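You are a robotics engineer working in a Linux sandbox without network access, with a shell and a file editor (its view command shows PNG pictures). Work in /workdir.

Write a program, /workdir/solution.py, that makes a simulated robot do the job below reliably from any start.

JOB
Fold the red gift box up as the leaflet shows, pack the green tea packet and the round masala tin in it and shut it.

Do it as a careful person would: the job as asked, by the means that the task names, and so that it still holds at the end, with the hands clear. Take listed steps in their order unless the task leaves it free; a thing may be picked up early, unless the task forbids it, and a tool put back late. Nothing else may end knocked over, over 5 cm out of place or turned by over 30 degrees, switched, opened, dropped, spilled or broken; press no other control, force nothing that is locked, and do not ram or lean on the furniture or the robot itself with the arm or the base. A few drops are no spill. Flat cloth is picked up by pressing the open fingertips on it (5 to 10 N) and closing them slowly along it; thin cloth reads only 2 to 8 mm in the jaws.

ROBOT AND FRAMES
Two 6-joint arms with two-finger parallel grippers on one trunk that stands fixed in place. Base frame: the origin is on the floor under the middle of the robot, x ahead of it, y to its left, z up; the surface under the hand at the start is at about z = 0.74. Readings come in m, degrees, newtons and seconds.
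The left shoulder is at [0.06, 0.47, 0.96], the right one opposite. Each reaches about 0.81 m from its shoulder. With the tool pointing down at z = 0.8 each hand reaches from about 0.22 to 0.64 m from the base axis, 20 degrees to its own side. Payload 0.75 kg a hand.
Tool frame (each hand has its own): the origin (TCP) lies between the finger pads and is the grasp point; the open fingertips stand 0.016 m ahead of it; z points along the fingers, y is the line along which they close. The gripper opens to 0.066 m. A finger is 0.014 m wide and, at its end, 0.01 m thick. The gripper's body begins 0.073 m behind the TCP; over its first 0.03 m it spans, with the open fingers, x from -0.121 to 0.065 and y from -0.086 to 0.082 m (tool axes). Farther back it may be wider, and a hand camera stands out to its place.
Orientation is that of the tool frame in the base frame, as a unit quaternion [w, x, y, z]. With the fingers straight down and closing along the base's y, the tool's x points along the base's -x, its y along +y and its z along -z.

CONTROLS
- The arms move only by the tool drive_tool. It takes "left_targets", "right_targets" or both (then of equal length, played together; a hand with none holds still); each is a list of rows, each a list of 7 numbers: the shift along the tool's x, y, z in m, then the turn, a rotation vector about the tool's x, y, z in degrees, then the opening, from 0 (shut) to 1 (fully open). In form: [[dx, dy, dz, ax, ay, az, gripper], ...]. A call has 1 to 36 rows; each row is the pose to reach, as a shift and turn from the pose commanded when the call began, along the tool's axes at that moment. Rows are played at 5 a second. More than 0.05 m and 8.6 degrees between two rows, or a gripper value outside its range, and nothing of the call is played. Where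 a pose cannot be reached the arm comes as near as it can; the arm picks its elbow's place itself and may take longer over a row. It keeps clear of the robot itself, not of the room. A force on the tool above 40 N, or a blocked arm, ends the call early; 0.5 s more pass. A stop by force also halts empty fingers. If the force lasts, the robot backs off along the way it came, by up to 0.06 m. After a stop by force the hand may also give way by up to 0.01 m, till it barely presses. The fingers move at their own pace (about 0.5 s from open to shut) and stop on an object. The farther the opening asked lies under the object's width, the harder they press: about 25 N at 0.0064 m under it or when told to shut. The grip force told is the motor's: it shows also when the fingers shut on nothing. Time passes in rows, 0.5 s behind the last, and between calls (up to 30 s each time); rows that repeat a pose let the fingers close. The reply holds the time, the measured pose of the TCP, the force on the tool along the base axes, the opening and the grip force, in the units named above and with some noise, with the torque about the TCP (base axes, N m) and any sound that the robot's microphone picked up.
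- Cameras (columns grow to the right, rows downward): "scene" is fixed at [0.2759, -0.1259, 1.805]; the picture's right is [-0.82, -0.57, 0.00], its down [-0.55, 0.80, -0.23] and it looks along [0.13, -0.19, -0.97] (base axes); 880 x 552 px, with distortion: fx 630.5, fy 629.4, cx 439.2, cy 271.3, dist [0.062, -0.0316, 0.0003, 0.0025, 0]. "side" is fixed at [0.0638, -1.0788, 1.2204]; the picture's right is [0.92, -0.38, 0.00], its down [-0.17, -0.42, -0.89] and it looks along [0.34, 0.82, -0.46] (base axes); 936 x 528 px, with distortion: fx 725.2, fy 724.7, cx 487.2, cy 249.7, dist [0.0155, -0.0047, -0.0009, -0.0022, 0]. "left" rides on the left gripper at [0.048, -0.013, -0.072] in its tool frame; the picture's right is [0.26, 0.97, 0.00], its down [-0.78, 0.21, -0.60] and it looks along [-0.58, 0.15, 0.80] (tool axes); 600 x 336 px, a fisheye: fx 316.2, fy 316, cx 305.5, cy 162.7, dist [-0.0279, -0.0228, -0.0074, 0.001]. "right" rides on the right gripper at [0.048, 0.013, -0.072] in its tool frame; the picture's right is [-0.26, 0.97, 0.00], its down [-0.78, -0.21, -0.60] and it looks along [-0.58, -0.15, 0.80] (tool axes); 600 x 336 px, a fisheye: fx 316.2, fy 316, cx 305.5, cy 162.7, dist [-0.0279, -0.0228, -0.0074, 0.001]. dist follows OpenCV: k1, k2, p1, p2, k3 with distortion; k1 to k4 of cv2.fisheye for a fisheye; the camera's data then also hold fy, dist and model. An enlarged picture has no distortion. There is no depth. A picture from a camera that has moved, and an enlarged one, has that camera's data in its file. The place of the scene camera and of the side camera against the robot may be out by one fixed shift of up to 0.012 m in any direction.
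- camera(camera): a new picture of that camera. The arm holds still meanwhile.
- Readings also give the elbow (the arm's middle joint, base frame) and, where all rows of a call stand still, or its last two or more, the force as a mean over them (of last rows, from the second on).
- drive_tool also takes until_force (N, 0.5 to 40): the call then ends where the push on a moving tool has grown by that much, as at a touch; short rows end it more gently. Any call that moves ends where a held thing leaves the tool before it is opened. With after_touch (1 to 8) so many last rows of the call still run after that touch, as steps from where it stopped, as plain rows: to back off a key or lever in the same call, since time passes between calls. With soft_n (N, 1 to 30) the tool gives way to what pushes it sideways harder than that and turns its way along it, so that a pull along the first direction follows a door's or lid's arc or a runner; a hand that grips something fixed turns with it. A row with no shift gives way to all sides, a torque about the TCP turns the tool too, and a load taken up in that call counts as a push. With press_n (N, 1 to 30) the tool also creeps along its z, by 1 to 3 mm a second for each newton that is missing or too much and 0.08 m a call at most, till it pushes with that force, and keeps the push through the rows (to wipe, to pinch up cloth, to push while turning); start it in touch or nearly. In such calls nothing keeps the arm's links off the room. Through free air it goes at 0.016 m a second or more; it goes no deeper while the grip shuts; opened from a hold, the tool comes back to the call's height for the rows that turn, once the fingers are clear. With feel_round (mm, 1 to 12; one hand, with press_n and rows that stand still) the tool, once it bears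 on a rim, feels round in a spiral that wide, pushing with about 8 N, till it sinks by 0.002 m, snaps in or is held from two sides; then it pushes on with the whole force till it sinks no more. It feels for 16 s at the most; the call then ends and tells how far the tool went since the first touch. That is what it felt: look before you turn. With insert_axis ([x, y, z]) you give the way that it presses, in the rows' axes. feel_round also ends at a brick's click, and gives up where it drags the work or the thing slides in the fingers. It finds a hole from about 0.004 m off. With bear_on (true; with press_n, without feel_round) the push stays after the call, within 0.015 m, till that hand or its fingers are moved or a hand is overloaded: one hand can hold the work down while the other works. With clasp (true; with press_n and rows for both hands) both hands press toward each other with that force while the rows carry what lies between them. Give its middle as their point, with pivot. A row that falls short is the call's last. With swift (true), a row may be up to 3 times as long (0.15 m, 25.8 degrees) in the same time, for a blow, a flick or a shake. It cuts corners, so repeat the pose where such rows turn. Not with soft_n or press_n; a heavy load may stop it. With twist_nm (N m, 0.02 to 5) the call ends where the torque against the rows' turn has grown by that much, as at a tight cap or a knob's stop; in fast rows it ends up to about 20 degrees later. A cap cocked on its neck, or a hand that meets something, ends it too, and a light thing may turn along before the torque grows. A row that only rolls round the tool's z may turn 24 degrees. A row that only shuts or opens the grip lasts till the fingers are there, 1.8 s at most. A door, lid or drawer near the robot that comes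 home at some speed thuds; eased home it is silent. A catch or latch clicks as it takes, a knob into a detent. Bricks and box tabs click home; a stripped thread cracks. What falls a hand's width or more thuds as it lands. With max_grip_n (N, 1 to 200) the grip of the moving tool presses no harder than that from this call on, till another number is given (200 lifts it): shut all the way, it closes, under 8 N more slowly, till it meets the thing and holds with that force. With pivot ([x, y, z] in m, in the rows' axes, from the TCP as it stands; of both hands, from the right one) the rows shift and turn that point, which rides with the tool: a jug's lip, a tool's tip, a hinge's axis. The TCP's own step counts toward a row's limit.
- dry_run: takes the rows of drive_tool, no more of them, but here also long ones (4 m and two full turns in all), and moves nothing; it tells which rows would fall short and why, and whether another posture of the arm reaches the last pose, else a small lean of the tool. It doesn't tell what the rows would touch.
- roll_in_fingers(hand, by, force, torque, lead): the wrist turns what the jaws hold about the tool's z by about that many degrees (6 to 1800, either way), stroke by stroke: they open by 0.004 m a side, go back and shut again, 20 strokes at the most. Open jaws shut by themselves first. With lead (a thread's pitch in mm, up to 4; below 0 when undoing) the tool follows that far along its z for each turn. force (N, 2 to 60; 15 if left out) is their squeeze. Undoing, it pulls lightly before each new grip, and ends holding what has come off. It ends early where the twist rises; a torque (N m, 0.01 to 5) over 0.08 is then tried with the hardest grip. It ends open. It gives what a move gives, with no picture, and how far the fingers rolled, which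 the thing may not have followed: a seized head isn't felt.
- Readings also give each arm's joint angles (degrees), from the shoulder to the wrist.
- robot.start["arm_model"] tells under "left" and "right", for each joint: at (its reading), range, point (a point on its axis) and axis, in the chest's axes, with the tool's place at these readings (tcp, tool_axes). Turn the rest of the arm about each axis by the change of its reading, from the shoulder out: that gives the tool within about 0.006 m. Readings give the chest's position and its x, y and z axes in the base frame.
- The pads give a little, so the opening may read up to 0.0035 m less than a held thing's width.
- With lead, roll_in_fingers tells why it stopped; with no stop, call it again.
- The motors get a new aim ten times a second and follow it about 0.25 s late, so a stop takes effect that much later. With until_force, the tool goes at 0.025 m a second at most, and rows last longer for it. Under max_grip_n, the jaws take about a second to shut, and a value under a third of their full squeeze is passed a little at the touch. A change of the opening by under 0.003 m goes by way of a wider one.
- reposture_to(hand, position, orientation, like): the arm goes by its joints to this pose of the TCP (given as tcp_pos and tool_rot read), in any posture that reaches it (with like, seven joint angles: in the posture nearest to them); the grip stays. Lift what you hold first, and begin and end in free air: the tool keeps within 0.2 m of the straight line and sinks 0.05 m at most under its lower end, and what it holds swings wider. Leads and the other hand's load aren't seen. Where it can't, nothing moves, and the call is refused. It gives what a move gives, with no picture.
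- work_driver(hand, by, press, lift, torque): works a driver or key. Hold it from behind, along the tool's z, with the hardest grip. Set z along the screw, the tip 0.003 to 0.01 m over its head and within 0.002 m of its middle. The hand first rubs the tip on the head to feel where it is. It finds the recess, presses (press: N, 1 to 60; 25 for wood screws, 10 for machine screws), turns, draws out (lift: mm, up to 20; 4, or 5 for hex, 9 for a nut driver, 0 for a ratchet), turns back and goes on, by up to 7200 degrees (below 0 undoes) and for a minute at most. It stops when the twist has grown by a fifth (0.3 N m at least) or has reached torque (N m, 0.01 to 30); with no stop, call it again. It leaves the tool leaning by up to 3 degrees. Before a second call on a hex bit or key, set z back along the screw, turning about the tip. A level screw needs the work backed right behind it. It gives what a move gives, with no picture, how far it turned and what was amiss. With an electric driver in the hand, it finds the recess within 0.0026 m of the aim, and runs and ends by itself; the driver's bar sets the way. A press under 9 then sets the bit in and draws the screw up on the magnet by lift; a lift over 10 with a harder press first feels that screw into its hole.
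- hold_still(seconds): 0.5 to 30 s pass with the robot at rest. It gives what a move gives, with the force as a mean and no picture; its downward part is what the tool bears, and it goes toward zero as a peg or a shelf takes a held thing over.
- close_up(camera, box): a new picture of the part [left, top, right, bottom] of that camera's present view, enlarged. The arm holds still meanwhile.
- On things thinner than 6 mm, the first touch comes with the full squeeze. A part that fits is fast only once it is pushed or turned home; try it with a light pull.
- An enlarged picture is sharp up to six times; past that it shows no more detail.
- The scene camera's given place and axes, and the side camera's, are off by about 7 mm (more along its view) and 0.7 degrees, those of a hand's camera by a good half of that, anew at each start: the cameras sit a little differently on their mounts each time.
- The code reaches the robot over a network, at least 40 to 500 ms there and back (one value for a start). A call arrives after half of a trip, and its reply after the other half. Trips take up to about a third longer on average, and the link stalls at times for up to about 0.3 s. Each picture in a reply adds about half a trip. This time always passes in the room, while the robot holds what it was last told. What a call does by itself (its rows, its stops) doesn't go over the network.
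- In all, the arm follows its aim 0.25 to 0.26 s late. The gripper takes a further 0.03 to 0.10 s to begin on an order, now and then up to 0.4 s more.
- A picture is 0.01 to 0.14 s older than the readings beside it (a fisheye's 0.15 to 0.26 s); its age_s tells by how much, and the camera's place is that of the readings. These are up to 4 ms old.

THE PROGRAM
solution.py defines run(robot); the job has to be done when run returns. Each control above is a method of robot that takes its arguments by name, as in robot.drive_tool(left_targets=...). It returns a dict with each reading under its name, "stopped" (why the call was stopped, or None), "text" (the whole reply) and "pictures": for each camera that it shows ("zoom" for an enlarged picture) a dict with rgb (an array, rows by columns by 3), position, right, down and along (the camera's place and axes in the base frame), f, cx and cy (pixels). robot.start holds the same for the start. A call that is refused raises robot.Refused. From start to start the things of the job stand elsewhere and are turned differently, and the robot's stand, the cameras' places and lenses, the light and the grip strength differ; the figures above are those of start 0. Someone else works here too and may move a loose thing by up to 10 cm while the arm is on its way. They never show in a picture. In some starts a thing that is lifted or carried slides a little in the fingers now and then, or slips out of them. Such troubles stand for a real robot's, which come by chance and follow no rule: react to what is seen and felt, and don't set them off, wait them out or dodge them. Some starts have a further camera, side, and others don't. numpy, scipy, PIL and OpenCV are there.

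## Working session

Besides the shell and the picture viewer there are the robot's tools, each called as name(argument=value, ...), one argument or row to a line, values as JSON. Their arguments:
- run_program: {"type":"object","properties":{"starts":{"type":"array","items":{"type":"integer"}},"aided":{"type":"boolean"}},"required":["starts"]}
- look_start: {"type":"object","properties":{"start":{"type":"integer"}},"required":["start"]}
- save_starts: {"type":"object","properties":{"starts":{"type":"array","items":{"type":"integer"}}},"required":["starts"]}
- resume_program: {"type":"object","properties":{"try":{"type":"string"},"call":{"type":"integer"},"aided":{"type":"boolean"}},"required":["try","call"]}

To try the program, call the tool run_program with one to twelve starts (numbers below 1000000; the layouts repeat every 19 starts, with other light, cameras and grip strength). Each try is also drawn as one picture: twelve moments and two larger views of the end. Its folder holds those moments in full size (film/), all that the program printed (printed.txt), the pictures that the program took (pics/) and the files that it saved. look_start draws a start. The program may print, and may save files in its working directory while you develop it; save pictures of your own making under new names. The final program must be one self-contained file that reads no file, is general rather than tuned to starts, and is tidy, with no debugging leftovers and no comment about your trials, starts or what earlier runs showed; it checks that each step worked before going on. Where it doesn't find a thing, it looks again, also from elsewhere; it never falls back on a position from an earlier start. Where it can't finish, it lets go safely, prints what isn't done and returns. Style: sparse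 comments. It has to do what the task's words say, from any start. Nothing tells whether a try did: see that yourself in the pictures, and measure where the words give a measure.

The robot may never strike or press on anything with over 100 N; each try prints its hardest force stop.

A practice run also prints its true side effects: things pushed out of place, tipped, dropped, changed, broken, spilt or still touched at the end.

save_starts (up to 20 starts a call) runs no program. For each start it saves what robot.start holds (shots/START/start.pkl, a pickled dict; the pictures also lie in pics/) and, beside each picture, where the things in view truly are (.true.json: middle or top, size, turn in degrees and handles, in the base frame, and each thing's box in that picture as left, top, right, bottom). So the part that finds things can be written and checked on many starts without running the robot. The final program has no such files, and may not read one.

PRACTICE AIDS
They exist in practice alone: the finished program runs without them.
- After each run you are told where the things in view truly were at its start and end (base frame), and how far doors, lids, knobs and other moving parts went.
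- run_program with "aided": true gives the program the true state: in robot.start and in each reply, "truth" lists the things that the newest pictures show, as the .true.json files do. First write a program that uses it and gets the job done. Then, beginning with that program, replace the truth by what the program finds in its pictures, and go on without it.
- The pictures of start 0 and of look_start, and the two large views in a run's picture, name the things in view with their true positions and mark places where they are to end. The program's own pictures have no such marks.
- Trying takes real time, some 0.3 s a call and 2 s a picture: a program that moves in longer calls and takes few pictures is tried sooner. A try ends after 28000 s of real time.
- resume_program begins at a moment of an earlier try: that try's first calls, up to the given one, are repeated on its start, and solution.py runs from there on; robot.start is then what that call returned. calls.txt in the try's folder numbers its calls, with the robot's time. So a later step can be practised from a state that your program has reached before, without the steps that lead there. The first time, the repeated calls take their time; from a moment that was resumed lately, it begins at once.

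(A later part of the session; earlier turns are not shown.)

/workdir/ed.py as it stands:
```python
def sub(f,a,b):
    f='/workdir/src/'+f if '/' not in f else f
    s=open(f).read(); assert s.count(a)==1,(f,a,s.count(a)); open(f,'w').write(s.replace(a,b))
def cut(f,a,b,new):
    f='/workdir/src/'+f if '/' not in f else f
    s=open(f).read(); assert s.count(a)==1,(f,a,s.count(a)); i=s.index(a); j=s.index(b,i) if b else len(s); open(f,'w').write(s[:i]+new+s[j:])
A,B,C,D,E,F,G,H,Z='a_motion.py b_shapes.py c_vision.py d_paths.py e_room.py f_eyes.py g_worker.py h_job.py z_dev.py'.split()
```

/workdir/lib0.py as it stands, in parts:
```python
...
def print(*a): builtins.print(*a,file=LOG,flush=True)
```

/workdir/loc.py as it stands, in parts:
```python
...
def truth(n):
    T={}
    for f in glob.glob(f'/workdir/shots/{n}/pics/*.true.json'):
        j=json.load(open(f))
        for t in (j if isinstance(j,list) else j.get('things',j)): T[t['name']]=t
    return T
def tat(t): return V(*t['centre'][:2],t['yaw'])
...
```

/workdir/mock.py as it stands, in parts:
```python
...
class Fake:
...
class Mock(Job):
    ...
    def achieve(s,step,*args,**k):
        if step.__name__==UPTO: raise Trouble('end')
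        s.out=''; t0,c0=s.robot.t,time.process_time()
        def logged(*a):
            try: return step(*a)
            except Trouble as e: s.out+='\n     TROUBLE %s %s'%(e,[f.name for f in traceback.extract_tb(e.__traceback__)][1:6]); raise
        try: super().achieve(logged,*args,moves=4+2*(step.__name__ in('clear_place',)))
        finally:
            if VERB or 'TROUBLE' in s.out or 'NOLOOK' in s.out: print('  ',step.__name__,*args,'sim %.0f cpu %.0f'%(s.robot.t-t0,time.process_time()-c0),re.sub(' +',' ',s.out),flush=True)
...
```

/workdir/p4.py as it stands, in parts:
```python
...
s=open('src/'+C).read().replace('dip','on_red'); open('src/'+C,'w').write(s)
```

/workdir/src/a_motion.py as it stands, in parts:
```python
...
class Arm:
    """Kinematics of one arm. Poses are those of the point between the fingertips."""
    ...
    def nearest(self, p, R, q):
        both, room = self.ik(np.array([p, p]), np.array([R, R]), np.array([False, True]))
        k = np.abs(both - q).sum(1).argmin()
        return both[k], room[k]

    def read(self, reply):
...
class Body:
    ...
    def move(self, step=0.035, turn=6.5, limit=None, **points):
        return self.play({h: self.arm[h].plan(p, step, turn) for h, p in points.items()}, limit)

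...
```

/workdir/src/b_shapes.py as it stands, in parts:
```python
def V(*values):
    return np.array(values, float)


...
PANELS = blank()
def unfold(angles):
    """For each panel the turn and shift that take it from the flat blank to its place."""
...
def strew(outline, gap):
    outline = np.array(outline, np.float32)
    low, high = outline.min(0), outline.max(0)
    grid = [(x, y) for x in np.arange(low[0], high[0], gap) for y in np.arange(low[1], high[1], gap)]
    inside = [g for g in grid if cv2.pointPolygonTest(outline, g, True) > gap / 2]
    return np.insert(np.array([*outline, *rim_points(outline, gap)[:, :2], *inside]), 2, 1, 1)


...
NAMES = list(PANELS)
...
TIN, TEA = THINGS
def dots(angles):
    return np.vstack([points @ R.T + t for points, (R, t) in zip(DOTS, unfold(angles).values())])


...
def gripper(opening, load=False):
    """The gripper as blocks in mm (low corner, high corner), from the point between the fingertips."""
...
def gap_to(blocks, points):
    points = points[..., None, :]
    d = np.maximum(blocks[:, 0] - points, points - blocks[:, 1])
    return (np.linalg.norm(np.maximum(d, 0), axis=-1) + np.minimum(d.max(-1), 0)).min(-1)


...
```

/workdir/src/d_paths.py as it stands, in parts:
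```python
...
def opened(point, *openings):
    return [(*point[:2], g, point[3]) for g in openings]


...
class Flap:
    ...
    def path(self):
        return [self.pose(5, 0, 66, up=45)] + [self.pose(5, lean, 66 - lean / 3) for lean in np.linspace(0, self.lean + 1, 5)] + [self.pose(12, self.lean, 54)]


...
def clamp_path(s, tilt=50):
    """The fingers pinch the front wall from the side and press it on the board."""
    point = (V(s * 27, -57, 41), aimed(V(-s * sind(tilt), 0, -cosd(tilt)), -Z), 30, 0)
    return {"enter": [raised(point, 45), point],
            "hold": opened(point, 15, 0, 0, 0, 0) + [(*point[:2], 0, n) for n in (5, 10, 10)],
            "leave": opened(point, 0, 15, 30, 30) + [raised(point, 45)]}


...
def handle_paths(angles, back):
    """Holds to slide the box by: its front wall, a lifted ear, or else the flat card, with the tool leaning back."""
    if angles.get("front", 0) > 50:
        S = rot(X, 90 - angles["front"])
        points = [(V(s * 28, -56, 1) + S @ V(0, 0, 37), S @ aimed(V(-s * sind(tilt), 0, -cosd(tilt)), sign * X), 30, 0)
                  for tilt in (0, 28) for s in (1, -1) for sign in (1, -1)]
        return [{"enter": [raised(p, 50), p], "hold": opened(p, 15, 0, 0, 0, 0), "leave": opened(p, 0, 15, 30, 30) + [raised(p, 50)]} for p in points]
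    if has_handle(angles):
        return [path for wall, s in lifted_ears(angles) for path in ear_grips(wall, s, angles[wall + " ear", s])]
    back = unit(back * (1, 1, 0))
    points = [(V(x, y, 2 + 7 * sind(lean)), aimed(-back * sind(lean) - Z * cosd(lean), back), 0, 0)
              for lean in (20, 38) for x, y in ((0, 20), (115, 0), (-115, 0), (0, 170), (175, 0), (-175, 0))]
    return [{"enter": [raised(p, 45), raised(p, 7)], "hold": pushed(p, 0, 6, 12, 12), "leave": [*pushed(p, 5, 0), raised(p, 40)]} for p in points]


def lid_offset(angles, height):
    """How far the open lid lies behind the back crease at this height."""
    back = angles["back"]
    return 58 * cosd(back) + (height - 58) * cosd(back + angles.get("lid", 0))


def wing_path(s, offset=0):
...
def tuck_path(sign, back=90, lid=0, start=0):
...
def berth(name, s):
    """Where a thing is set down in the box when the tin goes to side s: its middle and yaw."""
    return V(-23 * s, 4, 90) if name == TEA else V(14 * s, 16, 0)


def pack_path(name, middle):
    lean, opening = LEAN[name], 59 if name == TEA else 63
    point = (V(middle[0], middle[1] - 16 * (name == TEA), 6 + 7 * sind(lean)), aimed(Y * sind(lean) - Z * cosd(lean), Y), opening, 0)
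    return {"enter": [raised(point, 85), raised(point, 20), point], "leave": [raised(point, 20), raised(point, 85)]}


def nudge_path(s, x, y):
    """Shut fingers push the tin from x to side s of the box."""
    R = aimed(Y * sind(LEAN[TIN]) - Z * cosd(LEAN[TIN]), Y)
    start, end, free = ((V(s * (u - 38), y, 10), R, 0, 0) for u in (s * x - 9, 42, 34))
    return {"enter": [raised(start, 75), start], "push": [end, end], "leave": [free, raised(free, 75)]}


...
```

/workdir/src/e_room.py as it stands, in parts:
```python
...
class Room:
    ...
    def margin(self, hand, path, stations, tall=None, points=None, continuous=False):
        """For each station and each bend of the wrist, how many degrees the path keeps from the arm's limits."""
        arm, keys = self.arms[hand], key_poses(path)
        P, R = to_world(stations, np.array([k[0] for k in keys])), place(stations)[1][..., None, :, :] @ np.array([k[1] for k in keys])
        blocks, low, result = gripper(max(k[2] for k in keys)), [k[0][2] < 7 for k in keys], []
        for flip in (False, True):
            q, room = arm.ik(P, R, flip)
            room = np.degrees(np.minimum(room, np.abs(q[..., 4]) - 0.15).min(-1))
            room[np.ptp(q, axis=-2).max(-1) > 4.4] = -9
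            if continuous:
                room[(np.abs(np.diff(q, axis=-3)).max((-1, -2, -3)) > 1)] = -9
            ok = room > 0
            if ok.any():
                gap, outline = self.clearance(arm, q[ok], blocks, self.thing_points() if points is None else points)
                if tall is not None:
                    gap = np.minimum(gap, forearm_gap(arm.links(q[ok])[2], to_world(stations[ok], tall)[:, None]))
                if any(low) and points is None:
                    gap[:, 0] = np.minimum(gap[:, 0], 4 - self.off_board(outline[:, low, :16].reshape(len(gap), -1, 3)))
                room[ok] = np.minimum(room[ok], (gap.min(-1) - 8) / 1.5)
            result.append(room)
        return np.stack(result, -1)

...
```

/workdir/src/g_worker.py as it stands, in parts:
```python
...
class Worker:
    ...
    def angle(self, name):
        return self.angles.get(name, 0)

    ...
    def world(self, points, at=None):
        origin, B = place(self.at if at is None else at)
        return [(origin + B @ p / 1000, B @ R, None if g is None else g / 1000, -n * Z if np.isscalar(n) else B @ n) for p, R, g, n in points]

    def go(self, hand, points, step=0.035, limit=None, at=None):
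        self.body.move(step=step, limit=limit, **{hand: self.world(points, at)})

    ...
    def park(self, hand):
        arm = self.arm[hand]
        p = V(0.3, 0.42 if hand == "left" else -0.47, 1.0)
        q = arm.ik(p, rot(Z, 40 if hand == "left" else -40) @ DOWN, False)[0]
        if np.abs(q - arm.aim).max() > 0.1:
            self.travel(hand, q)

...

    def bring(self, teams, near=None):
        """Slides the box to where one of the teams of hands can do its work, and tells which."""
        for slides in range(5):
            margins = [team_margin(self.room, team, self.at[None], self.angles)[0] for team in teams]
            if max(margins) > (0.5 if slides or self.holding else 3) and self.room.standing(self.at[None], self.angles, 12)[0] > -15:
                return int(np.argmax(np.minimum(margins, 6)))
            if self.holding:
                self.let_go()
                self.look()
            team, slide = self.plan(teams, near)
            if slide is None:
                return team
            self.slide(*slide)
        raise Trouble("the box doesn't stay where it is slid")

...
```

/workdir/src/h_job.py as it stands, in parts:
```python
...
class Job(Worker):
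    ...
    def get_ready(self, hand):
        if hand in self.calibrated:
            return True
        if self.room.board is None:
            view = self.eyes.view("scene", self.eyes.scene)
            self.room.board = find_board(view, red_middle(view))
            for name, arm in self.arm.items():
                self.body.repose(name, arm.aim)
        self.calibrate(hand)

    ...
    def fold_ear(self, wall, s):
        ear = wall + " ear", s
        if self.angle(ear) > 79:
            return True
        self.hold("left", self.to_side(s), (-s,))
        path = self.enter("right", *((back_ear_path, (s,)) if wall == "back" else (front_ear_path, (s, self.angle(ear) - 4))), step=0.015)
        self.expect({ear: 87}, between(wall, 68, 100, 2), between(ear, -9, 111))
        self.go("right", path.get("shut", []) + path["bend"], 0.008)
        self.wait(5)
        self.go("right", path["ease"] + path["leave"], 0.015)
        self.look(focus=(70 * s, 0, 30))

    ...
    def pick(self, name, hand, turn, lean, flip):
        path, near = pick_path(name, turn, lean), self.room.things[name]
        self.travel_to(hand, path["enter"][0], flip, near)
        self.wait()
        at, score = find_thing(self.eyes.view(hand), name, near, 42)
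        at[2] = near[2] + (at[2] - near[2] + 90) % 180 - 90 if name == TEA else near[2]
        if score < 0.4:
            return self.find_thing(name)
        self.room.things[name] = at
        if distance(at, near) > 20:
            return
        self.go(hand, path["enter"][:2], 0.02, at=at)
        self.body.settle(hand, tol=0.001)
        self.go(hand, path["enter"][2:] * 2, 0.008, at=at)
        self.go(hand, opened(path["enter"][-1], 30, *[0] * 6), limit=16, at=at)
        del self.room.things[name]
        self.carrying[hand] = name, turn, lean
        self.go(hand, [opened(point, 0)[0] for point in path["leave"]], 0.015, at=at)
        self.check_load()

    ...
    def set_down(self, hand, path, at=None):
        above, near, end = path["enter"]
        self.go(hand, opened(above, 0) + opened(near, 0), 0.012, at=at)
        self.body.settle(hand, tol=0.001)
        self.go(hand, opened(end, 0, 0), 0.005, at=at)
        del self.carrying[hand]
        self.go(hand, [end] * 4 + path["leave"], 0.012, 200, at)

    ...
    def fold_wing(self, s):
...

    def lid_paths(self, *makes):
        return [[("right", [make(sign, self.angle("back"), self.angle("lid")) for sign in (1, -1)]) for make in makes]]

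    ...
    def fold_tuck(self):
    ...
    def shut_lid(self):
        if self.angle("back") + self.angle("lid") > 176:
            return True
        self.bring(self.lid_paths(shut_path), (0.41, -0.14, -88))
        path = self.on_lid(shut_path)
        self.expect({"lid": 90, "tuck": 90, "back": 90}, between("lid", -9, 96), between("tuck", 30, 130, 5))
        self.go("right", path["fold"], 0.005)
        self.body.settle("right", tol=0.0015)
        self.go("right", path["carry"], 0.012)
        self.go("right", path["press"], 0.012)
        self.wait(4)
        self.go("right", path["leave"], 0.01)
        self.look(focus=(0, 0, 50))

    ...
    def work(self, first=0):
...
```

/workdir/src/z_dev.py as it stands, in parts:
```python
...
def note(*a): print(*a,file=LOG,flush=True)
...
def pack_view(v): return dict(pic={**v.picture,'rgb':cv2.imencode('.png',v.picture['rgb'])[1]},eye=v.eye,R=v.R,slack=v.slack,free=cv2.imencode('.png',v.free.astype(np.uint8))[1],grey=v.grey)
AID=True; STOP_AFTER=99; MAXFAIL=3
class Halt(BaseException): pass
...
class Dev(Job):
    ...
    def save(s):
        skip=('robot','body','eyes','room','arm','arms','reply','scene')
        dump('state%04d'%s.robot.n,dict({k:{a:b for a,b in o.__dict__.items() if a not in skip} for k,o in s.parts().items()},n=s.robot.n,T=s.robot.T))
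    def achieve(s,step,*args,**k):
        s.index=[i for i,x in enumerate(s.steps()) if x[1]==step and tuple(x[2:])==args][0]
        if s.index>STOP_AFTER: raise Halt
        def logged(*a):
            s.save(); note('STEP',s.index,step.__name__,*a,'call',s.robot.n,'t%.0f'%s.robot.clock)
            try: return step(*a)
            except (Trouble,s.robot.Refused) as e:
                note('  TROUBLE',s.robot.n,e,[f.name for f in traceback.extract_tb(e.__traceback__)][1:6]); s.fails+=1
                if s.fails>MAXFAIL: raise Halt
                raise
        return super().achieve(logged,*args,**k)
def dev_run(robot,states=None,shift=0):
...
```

View /workdir/runs/079_start16/film.png

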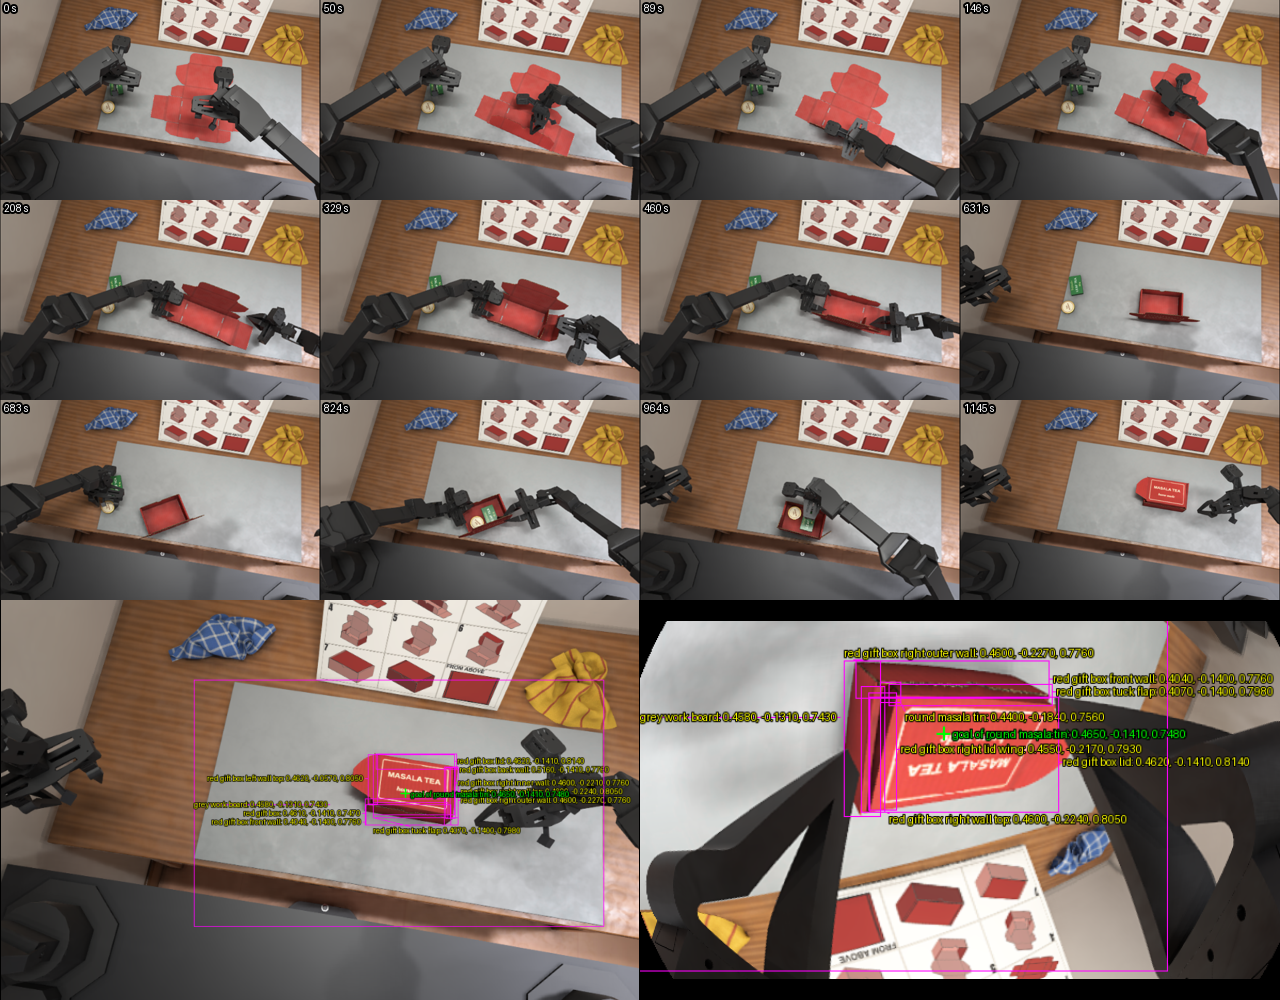

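```bash
cd /workdir; awk '$1>=112 && $1<=146' runs/079_start16/trace.txt | cut -c1-200; awk '$1>=205 && $1<=225' runs/079_start16/trace.txt | cut -c1-200; ls runs/079_start16/pics | head -80 | tr '\n' ' '
```

```text
112 815 . 0 F -2 -1 1 w49.4/0 f89 b85 fe+90 be+90 o+90 r+97 i+83 fe-90 o-90 r-90 i-90 [0.347, 0.016] 120.0 
115 817 r 1 F -6 0 2 w49.4/0 f89 b85 fe+90 be+90 o+90 r+96 i+83 fe-90 o-90 r-90 i-90 [0.347, 0.016] 120.0 
116 818 r 3 F 1 0 2 w49.4/0 f89 b85 fe+90 be+90 o+90 r+96 i+83 fe-90 be-90 r-90 i-90 [0.347, 0.016] 120.0 
117 824 r 21 F 6 2 -4 w13.5/1 f90 l3 fe+90 be+90 o+90 r+96 i+83 be-90 w-159 r-90 i-90 [0.347, 0.016] 120.0 
118 829 . 0 F 4 1 -3 w18.7/0 f90 fe+90 be+90 o+90 r+96 i+83 be-90 w-154 r-90 i-90 [0.347, 0.016] 120.0 
119 832 r 10 F -2 0 -4 w49.5/0 f90 b86 fe+90 be+90 o+90 r+96 i+83 fe-90 be-90 w-93 r-90 i-90 [0.347, 0.016] 120.0 
120 835 l 7 F 2 -2 -5 w29.7/0 f90 b86 fe+90 be+90 o+90 r+96 i+83 be-90 w-93 r-90 [0.348, 0.015] 120.0 
121 843 l 33 F 2 -2 -1 w29.7/0 f90 b86 fe-90 be-90 w-93 o-90 r-90 i-90 [0.348, 0.015] 120.0 
122 844 l 2 F 0 -1 -2 w29.7/0 f90 b86 fe-90 be-90 w-93 o-90 r-90 i-90 [0.348, 0.015] 120.0 
123 848 r 12 F 0 0 -4 w65.6/0 f90 b86 fe-90 be-90 w-93 o-90 r-90 i-90 [0.348, 0.015] 120.0 
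124 849 . 0 F 1 0 -2 w65.6/0 f90 b86 fe-90 be-90 w-93 o-90 r-90 i-90 [0.348, 0.015] 120.0 
127 859 r 15 F -7 -7 -1 w65.6/0 f90 b86 r+96 fe-90 be-90 w-93 o-90 r-90 i-90 [0.348, 0.015] 120.0 
128 863 r 14 F -8 -10 0 w29.4/0 f90 b86 fe+90 r+96 fe-90 be-90 w-93 o-90 r-90 i-90 [0.348, 0.015] 120.0 
129 865 r 6 F -6 -7 1 w29.4/0 f90 b86 fe+90 r+96 i+83 fe-90 be-90 w-93 o-90 r-90 i-90 [0.348, 0.015] 120.0 
130 866 . 0 F -6 -7 1 w29.4/0 f90 b86 fe+90 r+96 i+83 fe-90 be-90 w-93 o-90 r-90 i-90 [0.348, 0.015] 120.0 
133 868 r 1 F -10 -10 0 w29.4/0 f90 b86 fe+90 r+96 i+83 fe-90 be-90 w-93 o-90 r-90 i-90 [0.348, 0.015] 120.0 
134 870 r 5 F -5 -7 17 w29.8/1 f90 b86 fe+90 o+90 r+96 i+83 fe-90 be-90 w-91 o-90 r-90 i-90 [0.342, 0.006] 114.0 tilt6
135 873 r 5 F 1 -1 12 w0.2/10 f85 b85 l-8 fe+89 o+90 r+96 i+83 fe-90 be-90 o-90 r-90 i-90 [0.343, 0.009] 112.0 tilt21
136 875 r 6 F 7 9 0 w0.2/10 f85 b85 l-5 fe+89 o+90 r+96 i+83 fe-90 be-90 o-90 r-90 i-90 [0.35, 0.013] 94.0 tilt33
137 877 r 8 F 0 0 -3 w29.9/0 f85 fe+89 o+90 r+96 i+83 fe-90 be-90 w-48 o-90 r-90 i-90 [0.321, 0.019] 85.0 
138 879 r 6 F 9 4 -2 w65.9/0 f85 fe+89 r+96 fe-90 be-90 w-48 o-90 r-90 i-90 [0.321, 0.019] 85.0 
139 880 . 0 F 8 4 -2 w65.9/0 f85 fe+89 r+96 fe-90 be-90 w-48 o-90 r-90 i-90 [0.321, 0.019] 85.0 
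142 887 r 14 F 6 4 -3 w30.0/0 f85 fe+89 r+96 fe-90 be-90 w-48 o-90 r-90 i-90 [0.321, 0.019] 85.0 
143 890 r 12 F 6 5 -3 w30.0/0 f85 b85 fe+89 r+96 i+83 fe-90 be-90 w-48 o-90 r-90 i-90 [0.321, 0.019] 85.0 
144 892 . 0 F 6 4 -3 w30.0/0 f85 b85 fe+89 r+96 i+83 fe-90 be-90 w-48 o-90 r-90 i-90 [0.321, 0.019] 85.0 
206 1028 r 6 F -9 -6 -2 w42.7/0 b86 t50 be+90 w+93 o+90 r+96 i+83 be-90 w-48 r-89 i-90 [0.383, -0.171] -92.0 
207 1030 . 0 F -8 -6 -4 w42.7/0 b86 t50 be+90 w+93 o+90 r+96 i+83 be-90 w-48 r-89 i-90 [0.383, -0.171] -92.0 
210 1032 r 1 F 10 7 2 w42.7/0 b86 t50 be+90 w+93 o+90 r+96 i+83 be-90 w-48 r-89 i-90 [0.383, -0.171] -92.0 
211 1032 r 1 F 10 7 1 w42.7/0 b86 t50 be+90 w+93 r+96 i+83 be-90 w-48 o-90 r-89 i-90 [0.383, -0.171] -92.0 
212 1033 r 1 F -1 -1 1 w42.7/0 b86 t50 be+90 w+93 o+90 r+96 i+83 be-90 w-48 r-89 i-90 [0.383, -0.171] -92.0 
213 1034 r 1 F -10 -6 -2 w42.7/0 b86 t50 be+90 w+93 o+90 r+96 i+83 be-90 w-48 r-89 i-90 [0.383, -0.171] -92.0 
214 1036 r 3 F 9 6 2 w42.7/0 b86 t50 be+90 w+93 o+90 r+96 i+83 be-90 w-48 r-89 i-90 [0.383, -0.171] -92.0 
215 1038 r 9 F 1 -1 4 w42.9/1 b86 t98 be+90 w+93 o+90 r+96 i+83 be-90 w-48 r-89 i-90 [0.383, -0.171] -92.0 
216 1039 r 1 F -6 -6 0 w42.8/0 b86 t102 be+90 w+93 o+90 r+96 i+83 be-90 w-48 r-89 i-90 [0.383, -0.171] -92.0 
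217 1040 r 1 F -3 -3 2 w42.9/0 b86 t104 be+90 w+93 o+90 r+96 i+83 be-90 w-48 r-89 i-90 [0.385, -0.169] -92.0 
218 1041 r 1 F 8 5 2 w42.8/0 b86 t101 be+90 w+93 o+90 r+96 i+83 be-90 w-48 r-89 i-90 [0.385, -0.169] -92.0 
219 1045 r 15 F -2 -2 0 w28.6/6 f89 b87 l33 t149 w+93 o+90 r+96 i+83 w-35 o-89 r-98 i-82 [0.383, -0.169] -92.0 
220 1046 l 1 F 0 1 -4 w66.0/0 f89 b88 l35 t152 w+93 o+90 r+96 i+83 w-31 o-90 r-97 i-83 [0.383, -0.169] -93.0 
221 1048 r 5 F 2 5 -1 w65.9/0 f89 b88 l25 t83 fe+90 be+90 w+93 o+90 r+96 i+83 w-48 r-97 [0.306, -0.224] -96.0 
222 1049 . 0 F 3 4 -1 w65.9/0 f89 b88 l25 t83 fe+90 be+90 w+93 o+90 r+96 i+83 w-48 r-97 [0.306, -0.224] -96.0 
225 1059 r 10 F -5 -3 1 w30.1/0 f89 b88 l14 t83 fe+90 be+90 w+93 o+90 r+96 i+83 fe-90 r-97 [0.306, -0.224] -96.0 
421_zoom.json 421_zoom.png 426_scene.json 426_scene.png 427_left.json 427_left.png 428_right.json 428_right.png 433_scene.json 433_scene.png 434_zoom.json 434_zoom.png 436_scene.json 436_scene.png 437_zoom.json 437_zoom.png 441_zoom.json 441_zoom.png 442_right.json 442_right.png 443_scene.json 443_scene.png 446_zoom.json 446_zoom.png 447_right.json 447_right.png 455_zoom.json 455_zoom.png 456_right.json 456_right.png 461_left.json 461_left.png 469_zoom.json 469_zoom.png 470_left.json 470_left.png 478_zoom.json 478_zoom.png 479_right.json 479_right.png 483_scene.json 483_scene.png 484_zoom.json 484_zoom.png 487_zoom.json 487_zoom.png 488_left.json 488_left.png 496_zoom.json 496_zoom.png 497_left.json 497_left.png 500_left.json 500_left.png 511_zoom.json 511_zoom.png 512_left.json 512_left.png 517_zoom.json 517_zoom.png 518_right.json 518_right.png 522_scene.json 522_scene.png 523_zoom.json 523_zoom.png 527_zoom.json 527_zoom.png 528_left.json 528_left.png 536_zoom.json 536_zoom.png 537_right.json 537_right.png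 549_zoom.json 549_zoom.png 550_right.json 550_right.png 555_zoom.json 555_zoom.png 
```

```bash
cd /workdir; cat > t22.py <<'EOF'
import os; os.environ['UPTO']='raise_wall'
from mock import *
import mock
_plan=Arm.plan
def plan(s,points,step,turn):
    try: return _plan(s,points,step,turn)
    except Trouble:
        q=s.aim
        for p in points:
            q,room=s.nearest(p[0],p[1],q); print(np.degrees(q).round(1),np.degrees(room).round(1))
        print(np.degrees(s.limits).T); raise SystemExit
Arm.plan=plan
n=10
r=Fake(n); j=Mock(r); j.T={**truth(n%19+19*(n<19)),**truth(n)}; j.at=tat(j.T['red gift box']); j.room.board=tat(j.T['grey work board']); j.eyes.view=lambda *a,**k: None
j.work()
EOF
OMP_NUM_THREADS=1 python3 t22.py
```

```text
[ 34.4  33.8 100.6  -1.7  40.5 -76.4] 35.2
[ 35.2  30.3 107.6  -5.5  30.2 -72.3] 38.7
[ 36.1  27.5 114.1 -13.8  19.9 -63.7] 41.5
[ 37.2  25.6 120.3 -39.1  10.7 -37.7] 43.4
[  38.4   24.7  125.9 -109.4    9.6   33.3] 44.3
[  39.7   24.9  130.8 -142.4   19.    67.5] 31.6
[  41.1   26.5  135.  -151.9   31.    78.4] 22.1
[[-174. -103.    3. -174. -104. -174.]
 [ 174.   69.  177.  174.  125.  174.]]
```

```bash
cd /workdir; cat > p6.py <<'EOF'
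from ed import *
sub(E,"np.abs(q[..., 4]) - 0.15)","np.abs(q[..., 4]) - 0.25)")
sub(G,"""        self.body.move(step=step, limit=limit, **{hand: self.world(points, at)})""",
"""        points = [opened(point, 0)[0] for point in points] if hand in self.carrying else points
        self.body.move(step=step, limit=limit, **{hand: self.world(points, at)})""")
sub(H,'[opened(point, 0)[0] for point in path["leave"]], 0.015','path["leave"], 0.015')
sub(H,'opened(above, 0) + opened(near, 0), 0.012','[above, near], 0.012')
sub(H,'opened(end, 0, 0), 0.005','[end, end], 0.005')
sub(D,"""                  for tilt in (0, 28) for s in (1, -1) for sign in (1, -1)]
""","""                  for tilt in (0, 28) for s in (1, -1) for sign in (1, -1)]
        points = [p for p in points if gap_to(gripper(30)[4:], (dots(angles) - p[0]) @ p[1]).min() > 5]
""")
sub(D,"V(s * 27, -57, 41)","V(s * 30, -57, 42.5)")
sub(H,"""    def lid_paths(self, *makes):""","""    def wings_in(self):
        return all(self.fold_wing(s) for s in (-1, 1))

    def lid_paths(self, *makes):""")
sub(H,"""            return True
        self.park("left")
        self.bring(self.lid_paths(tuck_path, shut_path), (0.41, -0.14, -88))
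""","""            return True
        self.park("left")
        self.bring(self.lid_paths(tuck_path, shut_path), (0.41, -0.14, -88))
        if not self.wings_in():
            return None
""")
sub(H,"""        self.bring(self.lid_paths(shut_path), (0.41, -0.14, -88))
""","""        if self.angle("lid") < 20 and not (self.wings_in() and self.fold_tuck()):
            return None
        self.bring(self.lid_paths(shut_path), (0.41, -0.14, -88))
""")
EOF
python3 p6.py
cat > t23.py <<'EOF'
from loc import *
for _f in sorted(glob.glob('/workdir/src/[a-y]_*.py')): exec(compile(open(_f).read(),_f,'exec'))
def fine(angles): 
    P=[strew(p[3],5) for p in PANELS.values()]
    return np.vstack([p@R.T+t for p,(R,t) in zip(P,unfold(angles).values())]), np.concatenate([[k]*len(p) for k,p in enumerate(P)])
def chk(name,path,angles,first=2):
    pts,lab=fine(angles); out=[]
    for leg,ps in (path.items() if isinstance(path,dict) else [('',path)]):
        best=(99,)
        for p in ps:
            G=gripper(p[2])
            for b in range(first,len(G)):
                g=gap_to(G[b:b+1],(pts-p[0])@p[1]); i=g.argmin()
                if g[i]<best[0]: best=(round(g[i],1),b,NAMES[lab[i]])
        out.append((leg,*best))
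    print(name,*[o for o in out if o[1]<12])
W={'front':85,'back':83}
R={'front':88,'back':86,**{(n,s):90 for n in('front ear','back ear','outer','rim','inner') for s in(1,-1)}}
if __name__=='__main__':
  for tag,A in (('walls',W),('rolled',R),('w-',{**R,('wing',-1):93}),('ww',{**R,('wing',-1):93,('wing',1):93}),('wwt',{**R,('wing',-1):93,('wing',1):93,'tuck':50}),('wwt+',{**R,('wing',-1):93,('wing',1):93,'tuck':50,'lid':8})):
    H=handle_paths(A,X); print(tag,len(H))
    for k,h in enumerate(H): chk('  handle%d'%k,h,A)
  chk('clamp',clamp_path(-1),{**R,('wing',-1):93},0)
  chk('clamp',clamp_path(-1),{**R,('wing',-1):85},0)
  chk('wing',wing_path(1,lid_offset(R,112)),{**R,('wing',-1):93,('wing',1):0})
  chk('pack tin',pack_path(TIN,berth(TIN,1)),R); chk('pack tea',pack_path(TEA,berth(TEA,1)),R); chk('nudge',nudge_path(1,14,16),R)
  chk('tuck',tuck_path(1,86,0),{**R,('wing',-1):93,('wing',1):93})
EOF
python3 t23.py
```

```text
walls 8
  handle0 ('hold', np.float64(11.5), 2, 'front') ('leave', np.float64(11.5), 2, 'front')
  handle1 ('hold', np.float64(11.5), 2, 'front') ('leave', np.float64(11.5), 2, 'front')
  handle2 ('hold', np.float64(11.5), 2, 'front') ('leave', np.float64(11.5), 2, 'front')
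  handle3 ('hold', np.float64(11.5), 2, 'front') ('leave', np.float64(11.5), 2, 'front')
  handle4 ('hold', np.float64(0.7), 2, 'front') ('leave', np.float64(0.7), 2, 'front')
  handle5 ('hold', np.float64(0.6), 3, 'front') ('leave', np.float64(0.6), 3, 'front')
  handle6 ('hold', np.float64(0.6), 3, 'front') ('leave', np.float64(0.6), 3, 'front')
  handle7 ('hold', np.float64(0.7), 2, 'front') ('leave', np.float64(0.7), 2, 'front')
rolled 8
  handle0 ('hold', np.float64(11.5), 2, 'front') ('leave', np.float64(11.5), 2, 'front')
  handle1 ('hold', np.float64(11.5), 2, 'front') ('leave', np.float64(11.5), 2, 'front')
  handle2 ('hold', np.float64(11.5), 2, 'front') ('leave', np.float64(11.5), 2, 'front')
  handle3 ('hold', np.float64(11.5), 2, 'front') ('leave', np.float64(11.5), 2, 'front')
  handle4 ('hold', np.float64(0.7), 2, 'front') ('leave', np.float64(0.7), 2, 'front')
  handle5 ('hold', np.float64(0.6), 3, 'front') ('leave', np.float64(0.6), 3, 'front')
  handle6 ('hold', np.float64(0.6), 3, 'front') ('leave', np.float64(0.6), 3, 'front')
  handle7 ('hold', np.float64(0.7), 2, 'front') ('leave', np.float64(0.7), 2, 'front')
w- 6
  handle0 ('hold', np.float64(11.5), 2, 'front') ('leave', np.float64(11.5), 2, 'front')
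  handle1 ('hold', np.float64(11.5), 2, 'front') ('leave', np.float64(11.5), 2, 'front')
  handle2 ('hold', np.float64(11.5), 2, 'front') ('leave', np.float64(11.5), 2, 'front')
  handle3 ('hold', np.float64(11.5), 2, 'front') ('leave', np.float64(11.5), 2, 'front')
  handle4 ('hold', np.float64(0.7), 2, 'front') ('leave', np.float64(0.7), 2, 'front')
  handle5 ('hold', np.float64(0.6), 3, 'front') ('leave', np.float64(0.6), 3, 'front')
ww 4
  handle0 ('hold', np.float64(11.5), 2, 'front') ('leave', np.float64(11.5), 2, 'front')
  handle1 ('hold', np.float64(11.5), 2, 'front') ('leave', np.float64(11.5), 2, 'front')
  handle2 ('hold', np.float64(11.5), 2, 'front') ('leave', np.float64(11.5), 2, 'front')
  handle3 ('hold', np.float64(11.5), 2, 'front') ('leave', np.float64(11.5), 2, 'front')
wwt 4
  handle0 ('enter', np.float64(5.2), 4, 'tuck') ('hold', np.float64(11.5), 2, 'front') ('leave', np.float64(5.2), 4, 'tuck')
  handle1 ('enter', np.float64(5.2), 4, 'tuck') ('hold', np.float64(11.5), 2, 'front') ('leave', np.float64(5.2), 4, 'tuck')
  handle2 ('enter', np.float64(5.2), 4, 'tuck') ('hold', np.float64(11.5), 2, 'front') ('leave', np.float64(5.2), 4, 'tuck')
  handle3 ('enter', np.float64(5.2), 4, 'tuck') ('hold', np.float64(11.5), 2, 'front') ('leave', np.float64(5.2), 4, 'tuck')
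wwt+ 4
  handle0 ('enter', np.float64(-10.9), 4, 'tuck') ('hold', np.float64(11.5), 2, 'front') ('leave', np.float64(-10.9), 4, 'tuck')
  handle1 ('enter', np.float64(-10.9), 4, 'tuck') ('hold', np.float64(11.5), 2, 'front') ('leave', np.float64(-10.9), 4, 'tuck')
  handle2 ('enter', np.float64(-10.9), 4, 'tuck') ('hold', np.float64(11.5), 2, 'front') ('leave', np.float64(-10.9), 4, 'tuck')
  handle3 ('enter', np.float64(-10.9), 4, 'tuck') ('hold', np.float64(11.5), 2, 'front') ('leave', np.float64(-10.9), 4, 'tuck')
clamp ('enter', np.float64(5.3), 2, ('inner', -1)) ('hold', np.float64(-1.0), 3, 'front') ('leave', np.float64(-1.0), 3, 'front')
clamp ('enter', np.float64(2.2), 4, ('wing', -1)) ('hold', np.float64(-1.0), 3, 'front') ('leave', np.float64(-1.0), 3, 'front')
wing ('enter', np.float64(5.7), 2, ('wing', 1)) ('bend', np.float64(-2.1), 3, ('wing', 1)) ('ease', np.float64(0.9), 3, ('wing', 1))
pack tin
pack tea ('enter', np.float64(5.7), 3, ('inner', -1)) ('leave', np.float64(5.7), 3, ('inner', -1))
nudge
tuck ('shut', np.float64(9.5), 3, 'tuck') ('bend', np.float64(10.3), 3, 'tuck')
```

```bash
cd /workdir; ls runs/053_start16; grep -n -E "^(STEP|==|wall|ear|roll)" runs/053_start16/printed.txt | head; awk '$1>=195 && $1<=330 && ($3=="r"||$3==".")' runs/078_start10/trace.txt | awk '{printf "%s %s ", $1,$2; for(i=10;i<=NF;i++) if($i ~ /^[fb][0-9]/) printf "%s ",$i; printf "| "}' | cut -c1-2500
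```

```text
calls.txt
film.png
log.txt
printed.txt
solution.py
197 319 | 198 320 | 201 321 | 202 322 | 203 323 | 204 324 | 205 326 | 206 332 | 208 333 | 209 334 | 210 336 | 211 338 | 212 339 | 216 346 | 217 347 | 220 348 | 221 349 | 222 350 | 223 351 | 224 353 | 225 359 | 226 361 | 227 363 | 228 364 | 232 371 | 233 372 | 236 373 | 237 374 | 238 374 | 239 375 | 240 377 | 241 380 | 242 386 f90 | 243 389 f144 | 244 396 f145 | 245 400 f85 | 246 403 f85 | 247 404 f85 | 252 417 f85 | 253 418 f85 | 256 420 f85 | 257 420 f85 | 258 421 f85 | 259 423 f85 | 260 426 f84 | 261 428 f84 | 262 431 f84 | 263 433 f84 | 264 434 f84 | 268 440 f84 | 269 441 f84 | 272 442 f84 | 273 443 f84 | 274 444 f84 | 275 446 f84 | 276 448 f83 | 277 454 f81 | 278 455 f81 | 279 457 f81 | 280 458 f81 | 281 459 f81 | 284 464 f81 | 285 465 f81 | 286 466 f81 | 289 467 f81 | 290 468 f81 | 291 469 f81 | 292 470 f81 | 293 470 f81 | 294 472 f81 | 295 473 f81 | 296 473 f81 | 297 474 f81 | 298 475 f81 | 299 481 f81 | 300 484 f81 | 301 486 f81 | 302 488 f81 | 303 492 f81 | 304 493 f81 | 305 494 f81 | 308 501 f81 | 310 506 f81 | 311 506 f81 | 314 508 f81 | 315 509 f81 | 316 509 f81 | 317 510 f81 | 318 511 f81 | 319 516 f81 | 320 522 f81 b90 | 321 525 f81 b145 | 322 532 f81 b146 | 323 536 f81 b83 | 324 540 f81 b83 | 325 541 f81 b83 | 329 551 f81 b83 | 
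```

```bash
cd /workdir; ls runs | cut -d_ -f1 | uniq -c | awk '$1>2' | tr '\n' ';'; for r in 066 071 077 078; do for d in runs/${r}_*; do echo $d $(stat -c %y $d/start.pkl $d/log.txt $d/film.png 2>/dev/null | cut -c12-19) $(tail -1 $d/calls.txt); done; done
```

```text
      3 026;     10 065;      8 066;      3 067;      4 071;      3 073;      4 074;      3 077;      4 078;runs/066_start0 16:51:50 17:08:52 00:00:00 300 548.2 s drive_tool
runs/066_start10 16:51:48 17:05:13 00:00:00 283 403.7 s drive_tool
runs/066_start11 16:53:07 17:15:58 00:00:00 461 721.4 s camera
runs/066_start15 16:53:07 17:05:12 00:00:00 262 375.5 s drive_tool
runs/066_start16 16:53:00 17:04:17 00:00:00 234 380.8 s drive_tool
runs/066_start4 16:51:50 17:07:01 00:00:00 251 509.6 s drive_tool
runs/066_start6 16:51:46 16:57:29 00:00:00 106 190.2 s camera
runs/066_start7 16:52:53 17:04:59 00:00:00 250 382.8 s drive_tool
runs/071_start11 18:18:53 18:22:55 00:00:00 45 138.0 s camera
runs/071_start15 18:18:54 18:28:36 00:00:00 244 440.2 s drive_tool
runs/071_start16 18:18:53 18:27:26 00:00:00 221 406.7 s drive_tool
runs/071_start4 18:18:51 18:25:02 00:00:00 167 335.6 s drive_tool
runs/077_start10 19:23:40 19:26:49 00:00:00 112 161.0 s drive_tool
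runs/077_start15 19:23:37 19:27:03 00:00:00 124 171.8 s drive_tool
runs/077_start4 19:23:36 19:26:53 00:00:00 95 183.7 s drive_tool
runs/078_start10 19:44:45 20:18:29 00:00:00 741 1419.3 s drive_tool
runs/078_start15 19:44:46 19:58:50 00:00:00 328 499.3 s camera
runs/078_start16 19:44:43 19:55:47 00:00:00 329 468.9 s camera
runs/078_start4 19:44:42 19:57:58 00:00:00 323 593.1 s camera
```

```bash
cd /workdir; cat > p7.py <<'EOF'
from ed import *
sub(D,"""        points = [p for p in points if gap_to(gripper(30)[4:], (dots(angles) - p[0]) @ p[1]).min() > 5]
""","""        points = [p for p in points if all(gap_to(gripper(30)[4:], (dots(angles) - p[0] - up * Z) @ p[1]).min() > 3 for up in (0, 25, 50))]
""")
sub(G,"def bring(self, teams, near=None):","def bring(self, teams, near=None, spare=3):")
sub(G,"(0.5 if slides or self.holding else 3)","(0.5 if slides or self.holding else spare)")
sub(H,"self.bring(self.lid_paths(shut_path), (0.41, -0.14, -88))","self.bring(self.lid_paths(shut_path), (0.41, -0.14, -88), 0.5)")
sub(Z,"            s.save(); note('STEP'","            if s.robot.clock>MAXT: raise Halt\n            s.save(); note('STEP'")
sub(Z,"MAXFAIL=3","MAXFAIL=4; MAXT=2000")
sub(Z,"return super().achieve(logged,*args,**k)","return super().achieve(logged,*args,moves=7)")
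EOF
python3 p7.py; sed -i 's/moves=4+2\*/moves=5+2*/' mock.py; export OMP_NUM_THREADS=1; (python3 mock.py -v 7 10 > mockA.txt 2>&1 & python3 mock.py -v 15 0 > mockB.txt 2>&1; wait); cat mockA.txt mockB.txt | cut -c1-200 | grep -v -E "get_ready|^Stopped: end"
```

```text
LAYOUT 7
   clear_place sim 0 cpu 0 
   make_handle sim 53 cpu 4  [r[ 0. 170.] [ 0.36 -0.08 -141. ]] L L
   raise_wall front sim 121 cpu 10  [r[100. 89.] [ 0.345 -0.12 -97.5 ]] L [r[100. 89.] [ 0.36 -0.14 -52.5 ]] L L L
   raise_wall back sim 68 cpu 5  [r[ 28. -59.] [ 0.33 -0.16 -105. ]] L L
   crease_side 1 sim 59 cpu 6  [r[ 28. -59.] [ 0.39 -0.12 -112.5 ]] L L
   fold_ear back 1 sim 52 cpu 5  L
   fold_ear front 1 sim 35 cpu 1  L
   crease_side -1 sim 68 cpu 6  [r[ 28. -59.] [ 0.39 -0.14 -277.5 ]] L L
   fold_ear back -1 sim 48 cpu 4  L
   fold_ear front -1 sim 39 cpu 2  L
   roll_side -1 sim 105 cpu 5  L L L
   roll_side 1 sim 65 cpu 25  L [r[ 28. -59.] [ 0.39 -0.18 -405. ]] L
 TROUBLE the left hand has no free way ['roll_side', 'hold', 'enter', 'reach', 'travel_to'] L
 TROUBLE the left hand has no free way ['roll_side', 'hold', 'enter', 'reach', 'travel_to'] L
 TROUBLE the left hand has no free way ['roll_side', 'hold', 'enter', 'reach', 'travel_to'] L
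 TROUBLE the left hand has no free way ['roll_side', 'hold', 'enter', 'reach', 'travel_to'] L
 TROUBLE the left hand has no free way ['roll_side', 'hold', 'enter', 'reach', 'travel_to']
Stopped: the left hand has no free way. Not done: the right side wall, packing the tin, making room for the tea, packing the tea, the left wing, the right wing, the tuck flap, shutting the lid.
  total sim 848 calls 257 cpu 84
LAYOUT 10
   clear_place sim 44 cpu 3  pick('left', 330, 15, 0) down[0.456 0.114 0. ]
   make_handle sim 57 cpu 2  [r[-115. 0.] [ 0.39 -0.1 -158. ]] L L
   raise_wall front sim 18 cpu 50 
 TROUBLE the box can't be slid to a place where the hands reach it ['raise_wall', 'bring', 'plan', 'plan_station'] L
 TROUBLE the box can't be slid to a place where the hands reach it ['raise_wall', 'bring', 'plan', 'plan_station'] L
 TROUBLE the box can't be slid to a place where the hands reach it ['raise_wall', 'bring', 'plan', 'plan_station'] L
 TROUBLE the box can't be slid to a place where the hands reach it ['raise_wall', 'bring', 'plan', 'plan_station'] L
 TROUBLE the box can't be slid to a place where the hands reach it ['raise_wall', 'bring', 'plan', 'plan_station']
Stopped: the box can't be slid to a place where the hands reach it. Not done: the front wall, the back wall, creasing a side, a back ear, a front ear, the left side wall, the right side wall, packing 
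  total sim 249 calls 82 cpu 64
LAYOUT 15
   clear_place sim 0 cpu 0 
   make_handle sim 30 cpu 1  L
   raise_wall front sim 108 cpu 7  [r[100. 89.] [ 0.39 -0.16 300. ]] L L L
   raise_wall back sim 68 cpu 4  [r[-28. -59.] [ 0.345 -0.18 255. ]] L L
   crease_side 1 sim 60 cpu 7  [r[-28. -59.] [ 0.39 -0.12 247.5 ]] L L
   fold_ear back 1 sim 53 cpu 5  L
   fold_ear front 1 sim 35 cpu 1  L
   crease_side -1 sim 75 cpu 6  [r[ 28. -59.] [ 0.39 -0.14 82.5 ]] L L
   fold_ear back -1 sim 49 cpu 4  L
   fold_ear front -1 sim 40 cpu 1  L
   roll_side -1 sim 99 cpu 4  L L L
   roll_side 1 sim 161 cpu 22  L [r[ 28. -59.] [ 0.42 -0.16 -45. ]] L L L L
   pack round masala tin sim 76 cpu 8  [r[ 28. -59.] [ 0.45 -0.16 -37.5 ]] L pick('right', 270, 20, 0) downNone L
   make_room sim 22 cpu 0  L
   pack green tea packet sim 86 cpu 10  [r[ 28. -59.] [ 0.405 -0.02 -60. ]] L pick('left', 180, 12, 0)
 TROUBLE the left hand has no free way ['pack', 'reach', 'travel_to', 'travel', 'route'] L downNone L
   fold_wing -1 sim 71 cpu 4  L
   fold_wing 1 sim 96 cpu 5  [r[ 28. -59.] [ 0.405 -0.02 -82.5 ]] L L
   fold_tuck sim 48 cpu 2  [r[ 28. -59.] [ 0.39 -0.16 -90. ]] L L
   shut_lid sim 32 cpu 1  L
  total sim 1336 calls 395 cpu 102
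LAYOUT 0
   clear_place sim 77 cpu 10  pick('right', 330, 15, 0) down[ 0.138 -0.761 60. ] pick('right', 0, 15, 0) down[ 0.244 -0.654 210. ]
   make_handle sim 32 cpu 1  L
   raise_wall front sim 79 cpu 5  [r[100. -89.] [ 0.405 -0.16 -60. ]] L L
   raise_wall back sim 101 cpu 8  [r[ 28. -59.] [ 0.36 -0.2 -105. ]] L L L
   crease_side 1 sim 17 cpu 29 
 TROUBLE there is no place on the board where the hands reach the box ['crease_side', 'to_side', 'bring', 'plan', 'plan_station'] L
 TROUBLE there is no place on the board where the hands reach the box ['crease_side', 'to_side', 'bring', 'plan', 'plan_station'] L
 TROUBLE there is no place on the board where the hands reach the box ['crease_side', 'to_side', 'bring', 'plan', 'plan_station'] L
 TROUBLE there is no place on the board where the hands reach the box ['crease_side', 'to_side', 'bring', 'plan', 'plan_station'] L
 TROUBLE there is no place on the board where the hands reach the box ['crease_side', 'to_side', 'bring', 'plan', 'plan_station']
Stopped: there is no place on the board where the hands reach the box. Not done: creasing a side, a back ear, a front ear, the left side wall, the right side wall, packing the tin, making room for the
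  total sim 434 calls 137 cpu 61
```

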